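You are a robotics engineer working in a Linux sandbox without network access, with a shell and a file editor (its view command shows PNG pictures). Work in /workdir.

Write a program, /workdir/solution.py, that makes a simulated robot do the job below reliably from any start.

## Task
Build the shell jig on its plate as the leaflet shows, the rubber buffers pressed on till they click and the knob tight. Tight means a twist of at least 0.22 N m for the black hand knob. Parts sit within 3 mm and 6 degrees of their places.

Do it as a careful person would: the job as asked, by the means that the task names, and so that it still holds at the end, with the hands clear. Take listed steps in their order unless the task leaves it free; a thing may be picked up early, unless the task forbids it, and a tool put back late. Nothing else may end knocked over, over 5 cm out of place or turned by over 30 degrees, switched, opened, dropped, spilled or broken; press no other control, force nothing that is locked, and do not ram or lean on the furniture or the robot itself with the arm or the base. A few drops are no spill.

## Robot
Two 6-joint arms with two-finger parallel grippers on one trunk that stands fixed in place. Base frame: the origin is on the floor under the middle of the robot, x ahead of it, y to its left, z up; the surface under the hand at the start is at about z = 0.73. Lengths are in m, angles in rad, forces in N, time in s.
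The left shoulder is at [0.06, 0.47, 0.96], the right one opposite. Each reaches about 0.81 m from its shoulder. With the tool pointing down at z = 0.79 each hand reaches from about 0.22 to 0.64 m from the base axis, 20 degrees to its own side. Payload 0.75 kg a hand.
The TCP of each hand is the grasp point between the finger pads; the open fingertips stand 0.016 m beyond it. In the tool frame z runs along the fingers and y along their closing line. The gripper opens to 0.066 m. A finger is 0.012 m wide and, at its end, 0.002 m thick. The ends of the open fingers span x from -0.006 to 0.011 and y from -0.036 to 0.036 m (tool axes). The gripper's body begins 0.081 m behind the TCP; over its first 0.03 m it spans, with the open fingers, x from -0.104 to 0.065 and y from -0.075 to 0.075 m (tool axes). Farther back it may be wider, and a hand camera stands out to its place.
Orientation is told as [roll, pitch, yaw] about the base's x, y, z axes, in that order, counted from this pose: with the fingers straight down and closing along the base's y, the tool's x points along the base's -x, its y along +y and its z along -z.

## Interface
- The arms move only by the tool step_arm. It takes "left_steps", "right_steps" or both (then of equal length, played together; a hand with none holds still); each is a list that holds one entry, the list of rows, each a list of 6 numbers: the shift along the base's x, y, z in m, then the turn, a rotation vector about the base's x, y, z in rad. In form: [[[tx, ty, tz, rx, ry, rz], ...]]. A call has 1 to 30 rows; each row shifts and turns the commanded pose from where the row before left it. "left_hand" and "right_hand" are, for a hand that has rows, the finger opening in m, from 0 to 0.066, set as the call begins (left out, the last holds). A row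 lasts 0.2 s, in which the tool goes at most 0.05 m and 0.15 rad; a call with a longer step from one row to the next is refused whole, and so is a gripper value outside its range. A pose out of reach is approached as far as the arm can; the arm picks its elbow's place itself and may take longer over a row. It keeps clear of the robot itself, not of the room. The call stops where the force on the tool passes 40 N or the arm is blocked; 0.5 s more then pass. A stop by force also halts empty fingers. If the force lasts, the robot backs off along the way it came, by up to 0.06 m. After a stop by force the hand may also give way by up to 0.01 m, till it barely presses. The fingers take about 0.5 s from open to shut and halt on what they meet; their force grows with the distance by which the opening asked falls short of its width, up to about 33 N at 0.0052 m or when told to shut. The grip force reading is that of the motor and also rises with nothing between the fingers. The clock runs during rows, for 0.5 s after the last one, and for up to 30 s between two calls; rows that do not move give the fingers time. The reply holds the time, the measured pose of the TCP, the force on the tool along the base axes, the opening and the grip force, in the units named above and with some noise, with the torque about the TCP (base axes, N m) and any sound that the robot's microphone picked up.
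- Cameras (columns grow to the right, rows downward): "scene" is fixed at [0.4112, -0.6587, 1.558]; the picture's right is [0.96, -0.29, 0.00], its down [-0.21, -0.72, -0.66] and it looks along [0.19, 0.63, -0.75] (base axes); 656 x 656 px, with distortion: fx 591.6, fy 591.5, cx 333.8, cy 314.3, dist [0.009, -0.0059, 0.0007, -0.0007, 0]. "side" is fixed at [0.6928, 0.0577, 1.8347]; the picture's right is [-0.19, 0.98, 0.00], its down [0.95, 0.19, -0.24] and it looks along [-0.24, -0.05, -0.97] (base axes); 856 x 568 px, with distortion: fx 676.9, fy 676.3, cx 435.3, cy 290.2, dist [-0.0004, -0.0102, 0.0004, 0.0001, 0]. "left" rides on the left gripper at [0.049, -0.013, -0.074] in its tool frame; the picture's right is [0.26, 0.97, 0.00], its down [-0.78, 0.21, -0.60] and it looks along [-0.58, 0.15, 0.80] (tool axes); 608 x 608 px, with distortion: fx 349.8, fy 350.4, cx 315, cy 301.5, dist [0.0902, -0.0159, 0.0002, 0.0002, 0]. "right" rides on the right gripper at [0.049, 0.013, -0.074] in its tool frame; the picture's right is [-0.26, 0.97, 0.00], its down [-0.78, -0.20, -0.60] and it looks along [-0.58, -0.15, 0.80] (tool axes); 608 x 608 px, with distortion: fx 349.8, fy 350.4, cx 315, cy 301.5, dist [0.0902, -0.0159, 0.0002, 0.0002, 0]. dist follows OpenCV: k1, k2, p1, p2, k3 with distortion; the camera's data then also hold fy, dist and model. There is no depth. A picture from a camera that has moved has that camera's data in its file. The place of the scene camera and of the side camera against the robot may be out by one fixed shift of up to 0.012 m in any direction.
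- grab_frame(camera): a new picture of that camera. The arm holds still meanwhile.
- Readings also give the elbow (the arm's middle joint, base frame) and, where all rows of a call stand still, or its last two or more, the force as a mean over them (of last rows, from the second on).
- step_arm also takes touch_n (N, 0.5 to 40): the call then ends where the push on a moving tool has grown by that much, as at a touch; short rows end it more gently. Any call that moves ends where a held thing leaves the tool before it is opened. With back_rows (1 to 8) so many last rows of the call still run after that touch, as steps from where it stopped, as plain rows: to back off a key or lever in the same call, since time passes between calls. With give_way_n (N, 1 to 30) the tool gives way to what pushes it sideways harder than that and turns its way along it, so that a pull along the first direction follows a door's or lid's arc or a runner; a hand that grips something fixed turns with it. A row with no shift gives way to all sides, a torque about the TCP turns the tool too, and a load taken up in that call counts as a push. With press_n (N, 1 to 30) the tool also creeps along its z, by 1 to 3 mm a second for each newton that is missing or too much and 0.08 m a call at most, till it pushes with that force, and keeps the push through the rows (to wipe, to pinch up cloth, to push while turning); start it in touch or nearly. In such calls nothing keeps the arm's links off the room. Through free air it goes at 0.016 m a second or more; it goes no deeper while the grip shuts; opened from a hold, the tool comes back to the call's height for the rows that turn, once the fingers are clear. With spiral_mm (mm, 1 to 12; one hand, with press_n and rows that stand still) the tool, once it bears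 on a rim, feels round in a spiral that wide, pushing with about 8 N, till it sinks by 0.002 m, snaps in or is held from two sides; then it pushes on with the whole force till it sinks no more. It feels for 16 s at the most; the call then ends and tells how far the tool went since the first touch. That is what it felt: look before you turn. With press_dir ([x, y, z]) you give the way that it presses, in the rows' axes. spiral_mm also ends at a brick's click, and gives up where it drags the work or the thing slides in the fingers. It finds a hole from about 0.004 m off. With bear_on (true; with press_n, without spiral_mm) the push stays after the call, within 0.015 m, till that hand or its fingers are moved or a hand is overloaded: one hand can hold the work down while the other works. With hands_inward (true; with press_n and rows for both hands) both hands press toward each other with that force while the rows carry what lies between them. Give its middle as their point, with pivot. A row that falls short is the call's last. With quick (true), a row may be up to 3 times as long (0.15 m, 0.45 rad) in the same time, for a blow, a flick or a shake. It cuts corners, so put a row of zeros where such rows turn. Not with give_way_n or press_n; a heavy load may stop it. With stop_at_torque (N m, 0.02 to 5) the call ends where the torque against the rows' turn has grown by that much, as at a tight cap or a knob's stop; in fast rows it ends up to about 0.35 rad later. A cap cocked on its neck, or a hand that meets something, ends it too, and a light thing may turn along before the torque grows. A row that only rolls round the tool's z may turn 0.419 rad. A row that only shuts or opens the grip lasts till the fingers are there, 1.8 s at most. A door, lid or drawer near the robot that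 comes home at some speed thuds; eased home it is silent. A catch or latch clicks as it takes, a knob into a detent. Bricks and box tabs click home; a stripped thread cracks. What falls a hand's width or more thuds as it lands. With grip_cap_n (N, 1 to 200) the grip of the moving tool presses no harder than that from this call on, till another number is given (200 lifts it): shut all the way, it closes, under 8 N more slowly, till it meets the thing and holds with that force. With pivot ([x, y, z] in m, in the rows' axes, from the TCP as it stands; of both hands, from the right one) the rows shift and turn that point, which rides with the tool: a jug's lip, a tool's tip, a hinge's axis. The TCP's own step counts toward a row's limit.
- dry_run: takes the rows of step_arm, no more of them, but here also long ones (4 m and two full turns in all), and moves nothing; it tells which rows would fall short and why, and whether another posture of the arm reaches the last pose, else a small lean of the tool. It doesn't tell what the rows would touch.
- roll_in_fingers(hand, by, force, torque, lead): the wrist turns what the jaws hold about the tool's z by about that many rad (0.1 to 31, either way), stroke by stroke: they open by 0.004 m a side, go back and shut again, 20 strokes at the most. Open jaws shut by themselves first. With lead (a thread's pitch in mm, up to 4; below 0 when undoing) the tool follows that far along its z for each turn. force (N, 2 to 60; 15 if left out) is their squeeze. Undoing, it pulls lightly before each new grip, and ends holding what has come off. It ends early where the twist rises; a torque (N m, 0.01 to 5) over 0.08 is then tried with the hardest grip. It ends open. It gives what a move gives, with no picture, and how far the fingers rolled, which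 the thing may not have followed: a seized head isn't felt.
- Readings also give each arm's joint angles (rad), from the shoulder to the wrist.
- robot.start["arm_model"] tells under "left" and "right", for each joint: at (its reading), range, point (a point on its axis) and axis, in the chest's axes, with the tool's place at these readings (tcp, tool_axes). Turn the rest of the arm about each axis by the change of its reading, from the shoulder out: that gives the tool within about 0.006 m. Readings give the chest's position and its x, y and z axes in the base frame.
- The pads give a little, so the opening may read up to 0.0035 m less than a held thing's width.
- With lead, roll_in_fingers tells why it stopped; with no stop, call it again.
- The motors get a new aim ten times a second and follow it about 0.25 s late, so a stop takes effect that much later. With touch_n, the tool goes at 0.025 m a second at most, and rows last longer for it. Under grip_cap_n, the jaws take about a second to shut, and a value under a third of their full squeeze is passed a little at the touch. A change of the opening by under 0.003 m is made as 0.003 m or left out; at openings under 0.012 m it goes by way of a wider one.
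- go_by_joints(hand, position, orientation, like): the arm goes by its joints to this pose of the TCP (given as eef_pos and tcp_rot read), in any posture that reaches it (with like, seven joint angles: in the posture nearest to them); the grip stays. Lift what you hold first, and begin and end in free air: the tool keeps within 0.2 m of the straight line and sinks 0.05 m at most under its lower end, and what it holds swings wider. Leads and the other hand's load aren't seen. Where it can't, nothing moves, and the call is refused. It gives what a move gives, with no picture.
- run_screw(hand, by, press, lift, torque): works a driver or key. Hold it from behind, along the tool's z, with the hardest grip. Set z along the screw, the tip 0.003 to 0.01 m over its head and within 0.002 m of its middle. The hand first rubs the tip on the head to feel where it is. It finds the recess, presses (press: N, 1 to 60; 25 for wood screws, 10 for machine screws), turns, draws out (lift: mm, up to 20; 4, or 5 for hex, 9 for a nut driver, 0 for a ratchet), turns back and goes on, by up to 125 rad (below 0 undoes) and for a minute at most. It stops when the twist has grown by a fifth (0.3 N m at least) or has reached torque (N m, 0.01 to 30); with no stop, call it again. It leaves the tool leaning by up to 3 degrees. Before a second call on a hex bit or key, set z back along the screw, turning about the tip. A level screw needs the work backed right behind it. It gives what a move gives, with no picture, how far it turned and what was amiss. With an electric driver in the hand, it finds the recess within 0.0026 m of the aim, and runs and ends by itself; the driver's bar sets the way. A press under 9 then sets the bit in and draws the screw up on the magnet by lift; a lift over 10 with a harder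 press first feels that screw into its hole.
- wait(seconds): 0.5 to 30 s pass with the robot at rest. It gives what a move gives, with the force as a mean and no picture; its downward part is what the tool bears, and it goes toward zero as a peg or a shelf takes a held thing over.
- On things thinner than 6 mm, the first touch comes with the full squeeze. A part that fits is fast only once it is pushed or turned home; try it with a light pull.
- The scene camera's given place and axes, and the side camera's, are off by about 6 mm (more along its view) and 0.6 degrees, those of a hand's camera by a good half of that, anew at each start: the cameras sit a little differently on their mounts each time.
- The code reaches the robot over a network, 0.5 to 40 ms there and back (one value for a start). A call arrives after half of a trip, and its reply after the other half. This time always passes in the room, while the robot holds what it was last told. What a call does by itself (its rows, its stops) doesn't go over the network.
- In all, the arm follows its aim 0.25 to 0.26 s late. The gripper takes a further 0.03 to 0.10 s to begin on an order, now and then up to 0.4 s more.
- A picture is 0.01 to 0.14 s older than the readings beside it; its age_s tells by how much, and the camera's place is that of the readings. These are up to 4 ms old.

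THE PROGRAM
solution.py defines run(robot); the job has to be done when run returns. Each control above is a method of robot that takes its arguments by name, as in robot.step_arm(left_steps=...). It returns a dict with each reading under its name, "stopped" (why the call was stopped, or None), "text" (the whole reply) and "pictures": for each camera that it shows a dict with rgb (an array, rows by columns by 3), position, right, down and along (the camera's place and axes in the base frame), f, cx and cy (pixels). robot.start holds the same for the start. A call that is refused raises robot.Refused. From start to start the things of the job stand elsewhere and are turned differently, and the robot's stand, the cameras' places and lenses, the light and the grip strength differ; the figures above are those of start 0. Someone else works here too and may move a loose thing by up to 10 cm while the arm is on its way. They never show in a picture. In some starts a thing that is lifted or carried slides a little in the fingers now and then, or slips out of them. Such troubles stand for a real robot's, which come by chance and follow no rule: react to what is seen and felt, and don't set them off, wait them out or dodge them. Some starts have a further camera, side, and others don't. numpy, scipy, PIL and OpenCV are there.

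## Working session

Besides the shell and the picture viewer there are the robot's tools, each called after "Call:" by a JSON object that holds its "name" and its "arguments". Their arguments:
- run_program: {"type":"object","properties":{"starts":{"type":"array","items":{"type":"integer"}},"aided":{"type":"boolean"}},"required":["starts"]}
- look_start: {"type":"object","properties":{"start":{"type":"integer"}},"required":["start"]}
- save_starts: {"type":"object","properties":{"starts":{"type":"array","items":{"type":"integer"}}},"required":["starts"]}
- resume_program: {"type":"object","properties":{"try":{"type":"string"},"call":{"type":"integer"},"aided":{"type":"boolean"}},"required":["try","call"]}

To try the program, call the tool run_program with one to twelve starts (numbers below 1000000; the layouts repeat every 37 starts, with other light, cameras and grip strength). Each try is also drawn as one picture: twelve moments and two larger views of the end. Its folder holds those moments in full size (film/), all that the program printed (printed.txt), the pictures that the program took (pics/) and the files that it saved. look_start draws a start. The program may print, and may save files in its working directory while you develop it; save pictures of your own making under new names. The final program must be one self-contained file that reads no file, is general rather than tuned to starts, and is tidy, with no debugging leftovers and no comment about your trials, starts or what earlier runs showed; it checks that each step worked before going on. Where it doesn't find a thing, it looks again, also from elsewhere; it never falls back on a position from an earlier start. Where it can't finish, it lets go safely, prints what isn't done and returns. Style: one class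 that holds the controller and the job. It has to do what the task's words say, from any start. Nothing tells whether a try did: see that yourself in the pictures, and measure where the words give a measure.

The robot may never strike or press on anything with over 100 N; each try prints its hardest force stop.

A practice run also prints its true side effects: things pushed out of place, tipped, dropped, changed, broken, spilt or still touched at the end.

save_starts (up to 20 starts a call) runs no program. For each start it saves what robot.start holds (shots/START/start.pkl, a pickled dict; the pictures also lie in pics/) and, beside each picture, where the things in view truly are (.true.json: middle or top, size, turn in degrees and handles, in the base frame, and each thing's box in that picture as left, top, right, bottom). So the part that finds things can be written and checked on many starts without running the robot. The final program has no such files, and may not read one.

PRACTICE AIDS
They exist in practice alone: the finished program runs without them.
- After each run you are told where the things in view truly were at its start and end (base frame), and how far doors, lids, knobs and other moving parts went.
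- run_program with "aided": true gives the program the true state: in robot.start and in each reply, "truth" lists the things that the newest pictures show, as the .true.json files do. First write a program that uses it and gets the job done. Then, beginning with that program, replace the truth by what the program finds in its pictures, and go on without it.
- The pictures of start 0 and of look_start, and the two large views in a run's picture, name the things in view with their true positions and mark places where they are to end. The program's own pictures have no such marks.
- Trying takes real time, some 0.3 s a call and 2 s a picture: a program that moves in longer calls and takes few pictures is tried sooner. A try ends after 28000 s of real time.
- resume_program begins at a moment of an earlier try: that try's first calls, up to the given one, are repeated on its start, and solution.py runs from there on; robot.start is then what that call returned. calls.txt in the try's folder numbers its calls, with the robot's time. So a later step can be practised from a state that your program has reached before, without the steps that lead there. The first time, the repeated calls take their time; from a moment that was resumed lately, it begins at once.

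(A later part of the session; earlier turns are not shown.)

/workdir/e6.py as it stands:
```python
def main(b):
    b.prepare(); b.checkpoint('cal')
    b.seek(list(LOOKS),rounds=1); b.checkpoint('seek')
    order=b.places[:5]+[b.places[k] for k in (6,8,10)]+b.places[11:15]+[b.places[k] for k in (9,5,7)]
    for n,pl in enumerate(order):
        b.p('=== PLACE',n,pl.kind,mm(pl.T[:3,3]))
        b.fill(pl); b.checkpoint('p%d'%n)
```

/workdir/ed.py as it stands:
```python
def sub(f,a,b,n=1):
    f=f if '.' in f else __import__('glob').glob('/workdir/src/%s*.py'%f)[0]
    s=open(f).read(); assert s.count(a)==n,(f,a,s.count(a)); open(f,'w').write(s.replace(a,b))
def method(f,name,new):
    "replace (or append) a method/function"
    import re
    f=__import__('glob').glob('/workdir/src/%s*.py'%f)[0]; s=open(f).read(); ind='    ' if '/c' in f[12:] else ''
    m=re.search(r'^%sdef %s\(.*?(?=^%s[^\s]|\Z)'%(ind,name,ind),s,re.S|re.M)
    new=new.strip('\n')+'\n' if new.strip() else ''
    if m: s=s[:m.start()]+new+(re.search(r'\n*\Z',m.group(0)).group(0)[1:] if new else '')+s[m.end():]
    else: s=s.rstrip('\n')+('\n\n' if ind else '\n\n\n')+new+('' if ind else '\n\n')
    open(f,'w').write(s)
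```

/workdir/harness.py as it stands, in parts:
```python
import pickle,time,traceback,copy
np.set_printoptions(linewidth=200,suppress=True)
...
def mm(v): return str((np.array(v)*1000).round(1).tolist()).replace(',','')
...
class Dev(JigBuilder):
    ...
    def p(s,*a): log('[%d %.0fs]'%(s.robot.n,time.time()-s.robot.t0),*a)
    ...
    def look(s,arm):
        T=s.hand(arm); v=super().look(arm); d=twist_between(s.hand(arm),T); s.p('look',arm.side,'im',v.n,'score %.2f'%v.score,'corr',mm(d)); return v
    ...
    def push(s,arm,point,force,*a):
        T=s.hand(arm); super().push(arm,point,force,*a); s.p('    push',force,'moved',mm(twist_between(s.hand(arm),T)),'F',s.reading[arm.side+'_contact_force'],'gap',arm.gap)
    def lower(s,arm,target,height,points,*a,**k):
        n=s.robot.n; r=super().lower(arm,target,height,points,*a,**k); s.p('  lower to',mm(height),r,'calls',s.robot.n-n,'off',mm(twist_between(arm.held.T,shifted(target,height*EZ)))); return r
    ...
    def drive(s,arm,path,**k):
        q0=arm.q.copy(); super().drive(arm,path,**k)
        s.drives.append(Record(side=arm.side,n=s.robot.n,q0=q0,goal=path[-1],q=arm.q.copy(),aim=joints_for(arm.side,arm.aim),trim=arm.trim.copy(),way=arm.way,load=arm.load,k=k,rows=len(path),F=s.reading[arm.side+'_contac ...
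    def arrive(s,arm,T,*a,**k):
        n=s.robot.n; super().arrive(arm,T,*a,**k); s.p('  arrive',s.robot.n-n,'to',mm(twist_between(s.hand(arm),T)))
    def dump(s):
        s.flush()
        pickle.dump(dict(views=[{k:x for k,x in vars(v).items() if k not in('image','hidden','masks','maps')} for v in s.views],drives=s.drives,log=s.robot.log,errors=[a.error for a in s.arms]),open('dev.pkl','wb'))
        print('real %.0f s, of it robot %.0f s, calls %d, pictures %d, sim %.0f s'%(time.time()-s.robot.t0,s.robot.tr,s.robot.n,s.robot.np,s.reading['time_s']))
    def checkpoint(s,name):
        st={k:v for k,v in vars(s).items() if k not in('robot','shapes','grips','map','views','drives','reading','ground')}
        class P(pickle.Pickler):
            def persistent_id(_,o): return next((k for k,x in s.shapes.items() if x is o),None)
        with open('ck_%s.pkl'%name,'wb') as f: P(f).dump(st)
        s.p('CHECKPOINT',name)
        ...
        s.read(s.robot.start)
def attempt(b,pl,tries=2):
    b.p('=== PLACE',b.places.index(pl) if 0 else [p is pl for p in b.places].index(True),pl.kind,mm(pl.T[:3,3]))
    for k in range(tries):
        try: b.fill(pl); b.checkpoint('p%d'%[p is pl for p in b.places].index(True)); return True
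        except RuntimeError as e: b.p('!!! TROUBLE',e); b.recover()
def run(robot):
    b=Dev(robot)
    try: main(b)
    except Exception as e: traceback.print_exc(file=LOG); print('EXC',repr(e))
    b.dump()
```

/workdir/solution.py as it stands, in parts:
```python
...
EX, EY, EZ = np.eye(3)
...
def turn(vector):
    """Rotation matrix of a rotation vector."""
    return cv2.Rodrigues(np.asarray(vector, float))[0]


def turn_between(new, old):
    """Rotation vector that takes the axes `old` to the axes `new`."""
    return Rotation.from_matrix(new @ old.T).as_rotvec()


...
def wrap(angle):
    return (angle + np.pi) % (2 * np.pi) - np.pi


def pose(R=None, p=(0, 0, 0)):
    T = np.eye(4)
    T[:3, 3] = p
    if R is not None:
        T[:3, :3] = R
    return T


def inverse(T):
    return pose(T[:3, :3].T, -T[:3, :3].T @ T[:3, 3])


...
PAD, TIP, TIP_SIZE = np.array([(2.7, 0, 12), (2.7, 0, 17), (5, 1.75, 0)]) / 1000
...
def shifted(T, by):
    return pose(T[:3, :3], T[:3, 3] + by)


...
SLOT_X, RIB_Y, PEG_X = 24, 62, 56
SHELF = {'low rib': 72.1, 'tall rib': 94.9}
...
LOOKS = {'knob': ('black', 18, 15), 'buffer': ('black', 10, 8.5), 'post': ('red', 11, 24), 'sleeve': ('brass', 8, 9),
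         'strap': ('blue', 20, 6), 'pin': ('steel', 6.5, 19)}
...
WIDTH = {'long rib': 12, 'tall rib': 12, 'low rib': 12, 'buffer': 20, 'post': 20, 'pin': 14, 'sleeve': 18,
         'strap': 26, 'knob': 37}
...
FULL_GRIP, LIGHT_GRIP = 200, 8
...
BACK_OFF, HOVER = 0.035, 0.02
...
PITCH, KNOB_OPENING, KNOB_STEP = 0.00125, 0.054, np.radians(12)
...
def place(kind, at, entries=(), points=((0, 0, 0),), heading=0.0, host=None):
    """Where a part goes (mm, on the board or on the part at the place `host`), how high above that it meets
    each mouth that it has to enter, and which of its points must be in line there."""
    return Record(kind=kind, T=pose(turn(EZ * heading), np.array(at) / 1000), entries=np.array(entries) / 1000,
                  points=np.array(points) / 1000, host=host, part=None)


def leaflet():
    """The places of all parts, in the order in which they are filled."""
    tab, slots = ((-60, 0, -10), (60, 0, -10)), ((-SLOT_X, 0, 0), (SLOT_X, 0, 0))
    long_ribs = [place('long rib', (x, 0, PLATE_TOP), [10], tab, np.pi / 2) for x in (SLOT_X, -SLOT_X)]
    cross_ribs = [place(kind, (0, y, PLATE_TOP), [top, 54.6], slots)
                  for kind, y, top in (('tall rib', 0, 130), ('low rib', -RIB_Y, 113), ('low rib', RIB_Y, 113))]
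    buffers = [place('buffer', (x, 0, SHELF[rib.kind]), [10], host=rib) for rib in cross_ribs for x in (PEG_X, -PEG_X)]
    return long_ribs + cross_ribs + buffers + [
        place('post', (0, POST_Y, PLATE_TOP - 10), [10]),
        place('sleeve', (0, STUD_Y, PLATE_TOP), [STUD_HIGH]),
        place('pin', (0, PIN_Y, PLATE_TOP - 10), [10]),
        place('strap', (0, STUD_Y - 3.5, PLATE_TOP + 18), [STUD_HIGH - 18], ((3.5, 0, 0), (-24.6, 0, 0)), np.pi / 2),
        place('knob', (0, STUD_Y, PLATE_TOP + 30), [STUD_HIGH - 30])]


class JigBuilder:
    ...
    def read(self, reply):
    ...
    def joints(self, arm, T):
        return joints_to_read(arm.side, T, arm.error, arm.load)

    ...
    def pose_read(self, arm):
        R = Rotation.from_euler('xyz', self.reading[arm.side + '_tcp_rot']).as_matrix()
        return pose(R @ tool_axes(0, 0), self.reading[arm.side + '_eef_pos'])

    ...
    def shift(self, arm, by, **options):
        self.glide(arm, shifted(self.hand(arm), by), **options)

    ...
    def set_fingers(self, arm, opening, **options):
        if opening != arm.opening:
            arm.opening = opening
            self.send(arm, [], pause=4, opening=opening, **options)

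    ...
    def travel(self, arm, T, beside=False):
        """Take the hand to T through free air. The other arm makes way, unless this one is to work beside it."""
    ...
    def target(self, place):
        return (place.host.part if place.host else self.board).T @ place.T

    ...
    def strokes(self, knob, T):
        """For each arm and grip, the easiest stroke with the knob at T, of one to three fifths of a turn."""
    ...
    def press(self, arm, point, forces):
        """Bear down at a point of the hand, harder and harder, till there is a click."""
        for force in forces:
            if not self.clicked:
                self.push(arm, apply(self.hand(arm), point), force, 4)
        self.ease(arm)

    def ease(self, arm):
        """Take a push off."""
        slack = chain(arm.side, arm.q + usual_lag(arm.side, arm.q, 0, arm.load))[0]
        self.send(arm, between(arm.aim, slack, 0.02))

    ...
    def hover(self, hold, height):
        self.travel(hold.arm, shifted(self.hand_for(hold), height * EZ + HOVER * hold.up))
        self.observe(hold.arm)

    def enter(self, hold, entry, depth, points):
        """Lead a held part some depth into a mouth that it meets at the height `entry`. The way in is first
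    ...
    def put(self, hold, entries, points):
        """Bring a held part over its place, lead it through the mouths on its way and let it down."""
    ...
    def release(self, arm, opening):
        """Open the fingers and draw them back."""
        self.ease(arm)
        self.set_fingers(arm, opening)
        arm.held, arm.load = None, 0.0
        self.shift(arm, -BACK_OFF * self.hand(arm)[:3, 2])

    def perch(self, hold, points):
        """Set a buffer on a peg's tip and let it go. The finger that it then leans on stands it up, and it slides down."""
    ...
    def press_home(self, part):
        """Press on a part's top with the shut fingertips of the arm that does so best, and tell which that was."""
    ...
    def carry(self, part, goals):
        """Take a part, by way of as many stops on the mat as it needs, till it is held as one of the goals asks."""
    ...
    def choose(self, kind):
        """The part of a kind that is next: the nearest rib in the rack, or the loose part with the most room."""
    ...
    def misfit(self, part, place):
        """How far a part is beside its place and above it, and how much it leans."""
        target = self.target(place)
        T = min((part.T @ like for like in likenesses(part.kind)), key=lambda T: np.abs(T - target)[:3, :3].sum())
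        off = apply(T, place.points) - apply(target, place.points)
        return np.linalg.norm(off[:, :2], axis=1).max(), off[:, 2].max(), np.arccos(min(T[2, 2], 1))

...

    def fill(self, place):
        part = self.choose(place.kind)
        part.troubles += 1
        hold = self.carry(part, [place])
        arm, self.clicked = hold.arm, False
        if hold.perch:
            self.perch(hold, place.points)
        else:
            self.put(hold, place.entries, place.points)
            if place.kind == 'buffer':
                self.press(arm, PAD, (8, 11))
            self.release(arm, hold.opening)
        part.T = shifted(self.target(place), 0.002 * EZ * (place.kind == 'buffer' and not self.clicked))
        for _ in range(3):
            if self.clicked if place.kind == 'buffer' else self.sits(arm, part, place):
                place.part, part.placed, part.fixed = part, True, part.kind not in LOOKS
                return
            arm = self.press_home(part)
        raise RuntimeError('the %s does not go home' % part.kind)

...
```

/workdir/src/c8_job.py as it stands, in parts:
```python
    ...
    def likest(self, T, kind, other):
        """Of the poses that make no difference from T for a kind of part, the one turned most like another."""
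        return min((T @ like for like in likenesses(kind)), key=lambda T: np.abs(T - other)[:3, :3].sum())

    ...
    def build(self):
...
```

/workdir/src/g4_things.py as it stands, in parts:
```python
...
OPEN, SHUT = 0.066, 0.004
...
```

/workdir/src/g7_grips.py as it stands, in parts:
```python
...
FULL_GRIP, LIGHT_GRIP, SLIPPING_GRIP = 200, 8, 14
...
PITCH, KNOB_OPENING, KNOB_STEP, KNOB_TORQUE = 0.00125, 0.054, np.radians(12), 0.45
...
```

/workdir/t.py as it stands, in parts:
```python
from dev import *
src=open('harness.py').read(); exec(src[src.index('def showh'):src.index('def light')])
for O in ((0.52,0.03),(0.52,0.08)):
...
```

```bash
cd /workdir && cat > src/c7_knob.py <<'EOF'

    # ------------------------------------------------------------ the knob
    def stroke(self, hold, height, start, end, step=0.14, **options):
        """Lead the hand clockwise round the stud from one angle to another, as it holds the knob when that
        starts at a height over its seat. True if the knob resists with the torque to stop at."""
        hands = (shifted(hold.T, max(height - PITCH * angle / (2 * np.pi), -0.0005) * EZ) @ pose(turn(-EZ * angle)) @ hold.H
                 for angle in np.linspace(start, end, 2 + int(abs(end - start) / step))[1:])
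        self.drive(hold.arm, [self.joints(hold.arm, hand) for hand in hands], **options)
        twist = -np.dot(self.reading[hold.arm.side + '_moment'], self.pose_read(hold.arm)[:3, 2])
        return bool(self.reading['stopped']) or twist > options.get('stop_at_torque', np.inf) + 0.06

    def regrip(self, hold, height, force):
        """Let go of the knob, go back to where the strokes begin, and take it again."""
        arm, half = hold.arm, hold.steps * KNOB_STEP / 2
        angle = half - wrap(half + turn_between(self.hand(arm)[:3, :3], (hold.T @ hold.H)[:3, :3])[2])
        if arm.opening == 0:
            self.ease(arm)
            self.set_fingers(arm, KNOB_OPENING)
            self.stroke(hold, height, angle, 0)
        self.set_fingers(arm, 0, grip_cap_n=force)
        if abs(arm.gap - WIDTH['knob'] / 1000) > 0.005:
            raise RuntimeError('the fingers did not close on the knob')

    def start_thread(self, hold, place):
        """Set the held knob on the stud, and turn it under a light push till a light pull no longer lifts it."""
        arm = hold.arm
        self.hover(hold, place.entries[0])
        self.enter(hold, place.entries[0], 0.0035, place.points)
        hold.H = inverse(arm.grip)
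        for _ in range(6):
            self.push(arm, arm.held.T[:3, 3], 3)
            self.stroke(hold, self.height(arm, hold.T, place.points) - 0.003, 0, hold.steps * KNOB_STEP, 0.1)
            height = self.height(arm, hold.T, place.points)
            self.push(arm, arm.held.T[:3, 3], -3)
            if self.height(arm, hold.T, place.points) < height + 0.002:
                return self.release(arm, KNOB_OPENING)
            self.lower(arm, hold.T, height, place.points, 3, 0.001)
            self.regrip(hold, height, FULL_GRIP)
        raise RuntimeError("the knob's thread does not take")

    def tighten(self, place):
        """Run the knob down in a grip that slips before the thread is strained, then draw it tight slowly.
        Tells which arm has done so."""
        hold = min(self.strokes(place.part, self.target(place)).values(), key=lambda hold: hold.cost, default=None)
        if hold is None:
            raise RuntimeError('no hand can turn the knob')
        arm, height, angle = hold.arm, self.misfit(place.part, place)[1], hold.steps * KNOB_STEP
        hand = shifted(hold.T @ hold.H, height * EZ)
        self.travel(arm, shifted(hand, -BACK_OFF * hand[:3, 2]))
        self.set_fingers(arm, KNOB_OPENING)
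        self.look(arm)
        self.arrive(arm, hand, -0.015 * hand[:3, 2], within=0.0013)
        for _ in range(60):
            self.regrip(hold, height, SLIPPING_GRIP)
            if self.stroke(hold, height, 0, angle, stop_at_torque=0.12):
                for _ in range(2):
                    self.regrip(hold, height, FULL_GRIP)
                    if self.stroke(hold, height, 0, 0.29, 0.01, stop_at_torque=KNOB_TORQUE):
                        self.release(arm, KNOB_OPENING)
                        place.part.T = shifted(place.part.T, -self.misfit(place.part, place)[1] * EZ)
                        return arm
            height -= PITCH * angle / (2 * np.pi)
        raise RuntimeError('the knob does not get tight')
EOF
python3 - <<'EOF'
from ed import *
method('c8','bring','''
    def insert(self, hold, place):
        """Put the held part in its place and let go of it."""
        if place.kind == 'knob':
            return self.start_thread(hold, place)
        if hold.perch:
            return self.perch(hold, place.points)
        self.put(hold, place.entries, place.points)
        if place.kind == 'buffer':
            self.press(hold.arm, PAD, (8, 11))
        self.release(hold.arm, hold.opening)

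    def bring(self, place):
        """Fetch a part and put it in its place, and tell which arm did. After a trouble on the way in, the part
        is drawn out again, unless it is caught there or has left the hand right over its place."""
        part = self.choose(place.kind)
        part.troubles += 1
        hold = self.carry(part, [place])
        arm, self.clicked = hold.arm, False
        try:
            self.insert(hold, place)
        except RuntimeError:
            beside, above, _ = self.misfit(part, place)
            caught = self.clicked or place.kind == 'knob' and above < place.entries[0] - 0.002
            if arm.held and arm.gap > SHUT and not caught:
                self.shift(arm, max(place.entries[0] + 0.01 - above, 0) * hold.up * (beside < 0.01))
                raise
            if beside > 0.004:
                raise
            self.release(arm, hold.opening)
        if place.kind != 'knob':
            part.T = shifted(self.likest(self.target(place), part.kind, part.T), 0.002 * EZ * (place.kind == 'buffer' and not self.clicked))
        place.part, part.placed = part, True
        return arm
''')
method('c8','fill','''
    def fill(self, place):
        """Bring a part to its place and see that it is home: a buffer once it has clicked, the knob once it is tight."""
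        arm = None if place.part else self.bring(place)
        for pushes in range(4):
            if pushes:
                arm = self.tighten(place) if place.kind == 'knob' else self.press_home(place.part)
            if place.kind == 'buffer':
                place.done = self.clicked or self.sits(arm, place) and False
            else:
                place.done = self.sits(arm, place) and (pushes > 0 or place.kind != 'knob')
            if place.done:
                place.part.fixed = place.kind not in LOOKS
                return
        raise RuntimeError('the %s does not go home' % place.kind)
''')
sub('c8',"""            if place.kind == 'buffer':
                place.done = self.clicked or self.sits(arm, place) and False
            else:
                place.done = self.sits(arm, place) and (pushes > 0 or place.kind != 'knob')
""","""            fast = {'buffer': self.clicked, 'knob': pushes > 0}.get(place.kind, True)
            place.done = place.kind == 'buffer' and fast or self.sits(arm, place) and fast
""")
sub('g7',"""    buffers = [place('buffer', (x, 0, SHELF[rib.kind]), [10], host=rib) for rib in cross_ribs for x in (PEG_X, -PEG_X)]""",
"""    buffers = [place('buffer', (x, 0, SHELF[cross_ribs[k].kind]), [10], host=cross_ribs[k])
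               for x in (PEG_X, -PEG_X) for k in (1, 0, 2)]""")
sub('harness.py',"    def dump(s):","""    def fill(s,pl):
        k=[p is pl for p in s.places].index(True); s.p('=== PLACE',k,pl.kind)
        super().fill(pl); s.checkpoint('p%d'%k)
    def recover(s):
        e=sys.exc_info()[1]; s.p('!!! TROUBLE',e,[f.name for f in traceback.extract_tb(e.__traceback__) if f.name!='persist'][::1][-9:] if e else ''); super().recover(); s.p('recovered')
    def sits(s,arm,pl):
        r=super().sits(arm,pl); s.p('  sits',r,mm(s.misfit(pl.part,pl))); return r
    def stroke(s,hold,h,a,e,*k,**o):
        r=super().stroke(hold,h,a,e,*k,**o)
        if e>a: s.p('  stroke',mm(h),r,'%.2f'%-np.dot(s.reading[hold.arm.side+'_moment'],s.pose_read(hold.arm)[:3,2]),hold.arm.gap)
        return r
    def dump(s):""")
sub('harness.py',"import pickle,","import sys,pickle,")
s=open('harness.py').read(); a=s.index('def attempt'); b=s.index('def run(')
open('harness.py','w').write(s[:a]+s[b:])
open('e6.py','w').write("def main(b): b.build()\n")
EOF
./build.py e6.py; python3 -m pyflakes solution.py 2>/dev/null | head
```

```text
1944 lines
```

```bash
cd /workdir && ls && wc -l src/*.py harness.py e6.py && cat build.py && cat e6.py && cat harness.py
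```

```text
G.pkl
a1.py
a2.py
a3.py
a4.py
b1.py
b2.py
b3.py
ba.py
ba2.py
ba3.py
base.py
build.py
cams.pkl
cams2.pkl
cams7.pkl
dev.py
drv.py
e1.py
e2.py
e3.py
e4.py
e5.py
e6.py
e7.py
e8.py
e9.py
ed.py
fing.pkl
harness.py
kin.py
l1.txt
l2.txt
lg.sh
lib0.py
m1.py
m2.py
meas.py
p1.py
p2.py
p3.py
p4.py
pics
r1.pkl
r2.pkl
runs
sh.py
shots
solution.py
sp.py
src
start0
t.py
v
   144 src/c1_motion.py
   108 src/c2_room.py
   105 src/c3_look.py
   169 src/c4_parts.py
   133 src/c5_plan.py
   140 src/c6_handle.py
    63 src/c7_knob.py
   184 src/c8_job.py
   136 src/g1_shapes.py
   193 src/g2_view.py
   112 src/g3_arm.py
   146 src/g4_things.py
     9 src/g5_const.py
    77 src/g6_finding.py
    98 src/g7_grips.py
    10 src/head.py
     4 src/tail.py
   111 harness.py
     1 e6.py
  1943 total
#!/usr/bin/env python3
import sys,glob,os,base64,zlib
os.chdir('/workdir')
def core(): return ''.join(open(f).read() for f in ['src/head.py']+sorted(glob.glob('src/g*.py'))+sorted(glob.glob('src/c*.py')))
if __name__=='__main__':
    s=core()
    if len(sys.argv)>1: s+='\n\n'+open('harness.py').read()+'\n'+open(sys.argv[1]).read()+'\nCKS=%r\n'%[base64.b64encode(zlib.compress(open(f,'rb').read())).decode() for f in sys.argv[2:]]
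    else: s+=open('src/tail.py').read()
    open('solution.py','w').write(s); compile(s,'solution.py','exec'); print(len(s.splitlines()),'lines')
def main(b): b.build()
import sys,pickle,time,traceback,copy
np.set_printoptions(linewidth=200,suppress=True)
KINDS={'long rib':'long rib','low cross rib':'low rib','tall cross rib':'tall rib','stop post':'post','heel pin':'pin','brass sleeve':'sleeve','clamp strap':'strap','rubber buffer':'buffer','black hand knob':'knob'}
LOG=open('log.txt','w')
def log(*a): print(*a,file=LOG,flush=True)
class Spy:
    def __init__(s,r): s.r=r; s.start=r.start; s.Refused=r.Refused; s.n=0; s.np=0; s.log=[]; s.truth=r.start.get('truth'); s.t0=time.time(); s.tr=0; s.start0=s.truth
    def __getattr__(s,name):
        f=getattr(s.r,name)
        def g(**k):
            t=time.time(); x=f(**k); s.tr+=time.time()-t; s.n+=1
            if name=='grab_frame': s.np+=1; s.pic=x['pictures'][k['camera']]
            if x.get('truth'): s.truth=x['truth']
            s.log.append((name,k,{a:b for a,b in x.items() if a not in('pictures','truth')}))
            if x.get('stopped'): log('   STOPPED',s.n,x['stopped'])
            for l in x.get('text','').split('\n'):
                if any(w in l.lower() for w in('sound','microphone','click','thud','heard')): log('   SOUND',s.n,l)
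            return x
        return g
def mm(v): return str((np.array(v)*1000).round(1).tolist()).replace(',','')
def showh(h,b):
    T=h.T@h.H; R=T[:3,:3]
    return '%s cost %.1f pad %s rel %.0f lean %.0f skew %.0f cam %s open %.0f q %s%s'%(h.arm.side,h.cost,mm(apply(h.H,PAD)),np.degrees(np.arccos(-h.H[2,2])),np.degrees(np.arccos(-R[2,2])),np.degrees(np.arcsin(R[2,1])),'under' if R[2,0]<=0 else 'over',h.opening*1000,b.joints(h.arm,T).round(2),' perch'*bool(h.perch))
def light(b):
    return Record(**{k:(v.copy() if isinstance(v,np.ndarray) else v) for k,v in vars(b).items() if k!='shape'})
def tilt(T): return np.degrees(np.arccos(np.clip(T[2,2],-1,1)))
def boxc(part): return apply(part.T,(part.shape.outline.max(0)+part.shape.outline.min(0))/2)
class Dev(JigBuilder):
    def __init__(s,robot):
        super().__init__(Spy(robot)); s.views=[]; s.drives=[]
        lo=[t['centre'] for t in s.robot.start0 or [] if t['name']=='tall cross rib']
        s.O=np.array([lo[0][0]+0.01,lo[0][1]-0.259,0.742]) if lo else None
    def p(s,*a): log('[%d %.0fs]'%(s.robot.n,time.time()-s.robot.t0),*a)
    def picture(s,camera):
        v=super().picture(camera); v.n=len(s.views); v.cam=camera; v.call=s.robot.n; v.truth=s.robot.truth; s.flush(); s.views.append(v)
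        cv2.imwrite('im%03d.jpg'%v.n,s.robot.pic['rgb'][...,::-1],[cv2.IMWRITE_JPEG_QUALITY,97,cv2.IMWRITE_JPEG_SAMPLING_FACTOR,cv2.IMWRITE_JPEG_SAMPLING_FACTOR_444]); return v
    def flush(s):
        if s.views and not hasattr(s.views[-1],'bodies'): s.note(s.views[-1])
        for v in s.views[:-4]: v.image=v.masks=v.maps=v.hidden=None
    def note(s,v):
        v.bodies=[light(b) for b in s.bodies]
        for a in s.arms:
            if a.side==v.cam and a.mount is not None: v.hand=s.hand(a); v.gap=a.gap; v.q=a.q.copy(); v.load=a.load; v.mount=a.mount; v.grip=a.grip; v.taken=a.taken
    def look(s,arm):
        T=s.hand(arm); v=super().look(arm); d=twist_between(s.hand(arm),T); s.p('look',arm.side,'im',v.n,'score %.2f'%v.score,'corr',mm(d)); return v
    def see_held(s,arm,view):
        g=arm.grip.copy(); r=super().see_held(arm,view); s.p('  held','%.2f'%r,'grip',mm(twist_between(arm.grip@pose(p=apply(inverse(g),PAD)),g@pose(p=apply(inverse(g),PAD)))),s.desc(arm.held),s.tr(arm.held)); return r
    def tr(s,part):
        th=[t for t in (s.robot.truth or []) if KINDS.get(t['name'])==part.kind]
        if not th or s.O is None: return ''
        c=apply(inverse(s.board.T),boxc(part)); t=min(th,key=lambda t:np.linalg.norm(t['centre']-s.O-c))
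        return 'TRUE %s tilt %s'%(mm(t['centre']-s.O),t['tilt'])
    def desc(s,part): return '%s %s tilt %.0f'%(part.kind,mm(apply(inverse(s.board.T),boxc(part))),tilt(part.T))
    def follow(s,view,part,*a):
        T=part.T.copy(); r=super().follow(view,part,*a); s.p('  follow',r,mm(twist_between(part.T,T)),s.desc(part),s.tr(part)); return r
    def examine(s,part):
        r=super().examine(part); s.p('examine',r,s.desc(part),'rests',part.rests,s.tr(part)); return r
    def seek(s,*a,**k):
        s.p('seek',a[0]); super().seek(*a,**k); s.p('sought; missing',s.missing())
        for p in s.loose(None if len(a[0])>1 else a[0][0]): log('     ',s.desc(p),'%.2f'%p.score)
    def next_move(s,part,goals):
        t=time.time(); r=super().next_move(part,goals); s.p('PLAN %.0fs'%(time.time()-t),s.desc(part),'\n     take',showh(r[0],s),'\n     put ',showh(r[2],s),'at',mm(apply(inverse(s.board.T),r[2].T[:3,3])),'tilt %.0f'%tilt(r[2].T)); return r
    def pick(s,part,hold):
        try: super().pick(part,hold)
        finally: s.p('picked',part.kind,'gap',hold.arm.gap)
    def push(s,arm,point,force,*a):
        T=s.hand(arm); super().push(arm,point,force,*a); s.p('    push',force,'moved',mm(twist_between(s.hand(arm),T)),'F',s.reading[arm.side+'_contact_force'],'gap',arm.gap)
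    def lower(s,arm,target,height,points,*a,**k):
        n=s.robot.n; r=super().lower(arm,target,height,points,*a,**k); s.p('  lower to',mm(height),r,'calls',s.robot.n-n,'off',mm(twist_between(arm.held.T,shifted(target,height*EZ)))); return r
    def send(s,arm,*a,**k):
        s.flush(); return super().send(arm,*a,**k)
    def drive(s,arm,path,**k):
        q0=arm.q.copy(); super().drive(arm,path,**k)
        s.drives.append(Record(side=arm.side,n=s.robot.n,q0=q0,goal=path[-1],q=arm.q.copy(),aim=joints_for(arm.side,arm.aim),trim=arm.trim.copy(),way=arm.way,load=arm.load,k=k,rows=len(path),F=s.reading[arm.side+'_contact_force'],M=s.reading[arm.side+'_moment']))
    def arrive(s,arm,T,*a,**k):
        n=s.robot.n; super().arrive(arm,T,*a,**k); s.p('  arrive',s.robot.n-n,'to',mm(twist_between(s.hand(arm),T)))
    def fill(s,pl):
        k=[p is pl for p in s.places].index(True); s.p('=== PLACE',k,pl.kind)
        super().fill(pl); s.checkpoint('p%d'%k)
    def recover(s):
        e=sys.exc_info()[1]; s.p('!!! TROUBLE',e,[f.name for f in traceback.extract_tb(e.__traceback__) if f.name!='persist'][::1][-9:] if e else ''); super().recover(); s.p('recovered')
    def sits(s,arm,pl):
        r=super().sits(arm,pl); s.p('  sits',r,mm(s.misfit(pl.part,pl))); return r
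    def stroke(s,hold,h,a,e,*k,**o):
        r=super().stroke(hold,h,a,e,*k,**o)
        if e>a: s.p('  stroke',mm(h),r,'%.2f'%-np.dot(s.reading[hold.arm.side+'_moment'],s.pose_read(hold.arm)[:3,2]),hold.arm.gap)
        return r
    def dump(s):
        s.flush()
        pickle.dump(dict(views=[{k:x for k,x in vars(v).items() if k not in('image','hidden','masks','maps')} for v in s.views],drives=s.drives,log=s.robot.log,errors=[a.error for a in s.arms]),open('dev.pkl','wb'))
        print('real %.0f s, of it robot %.0f s, calls %d, pictures %d, sim %.0f s'%(time.time()-s.robot.t0,s.robot.tr,s.robot.n,s.robot.np,s.reading['time_s']))
    def checkpoint(s,name):
        st={k:v for k,v in vars(s).items() if k not in('robot','shapes','grips','map','views','drives','reading','ground')}
        class P(pickle.Pickler):
            def persistent_id(_,o): return next((k for k,x in s.shapes.items() if x is o),None)
        with open('ck_%s.pkl'%name,'wb') as f: P(f).dump(st)
        s.p('CHECKPOINT',name)
    def restore(s):
        import io,base64,zlib
        class U(pickle.Unpickler):
            def persistent_load(_,k): return s.shapes[k]
        sts=[U(io.BytesIO(zlib.decompress(base64.b64decode(d)))).load() for d in CKS]
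        st=min(sts,key=lambda st:sum(np.abs(a.q-c.q).sum() for a,c in zip(st['arms'],s.arms)))
        log('restore',sum(np.abs(a.q-c.q).sum() for a,c in zip(st['arms'],s.arms)))
        vars(s).update(st); s.chart_ground()
        s.read(s.robot.start)
def run(robot):
    b=Dev(robot)
    try: main(b)
    except Exception as e: traceback.print_exc(file=LOG); print('EXC',repr(e))
    b.dump()
```

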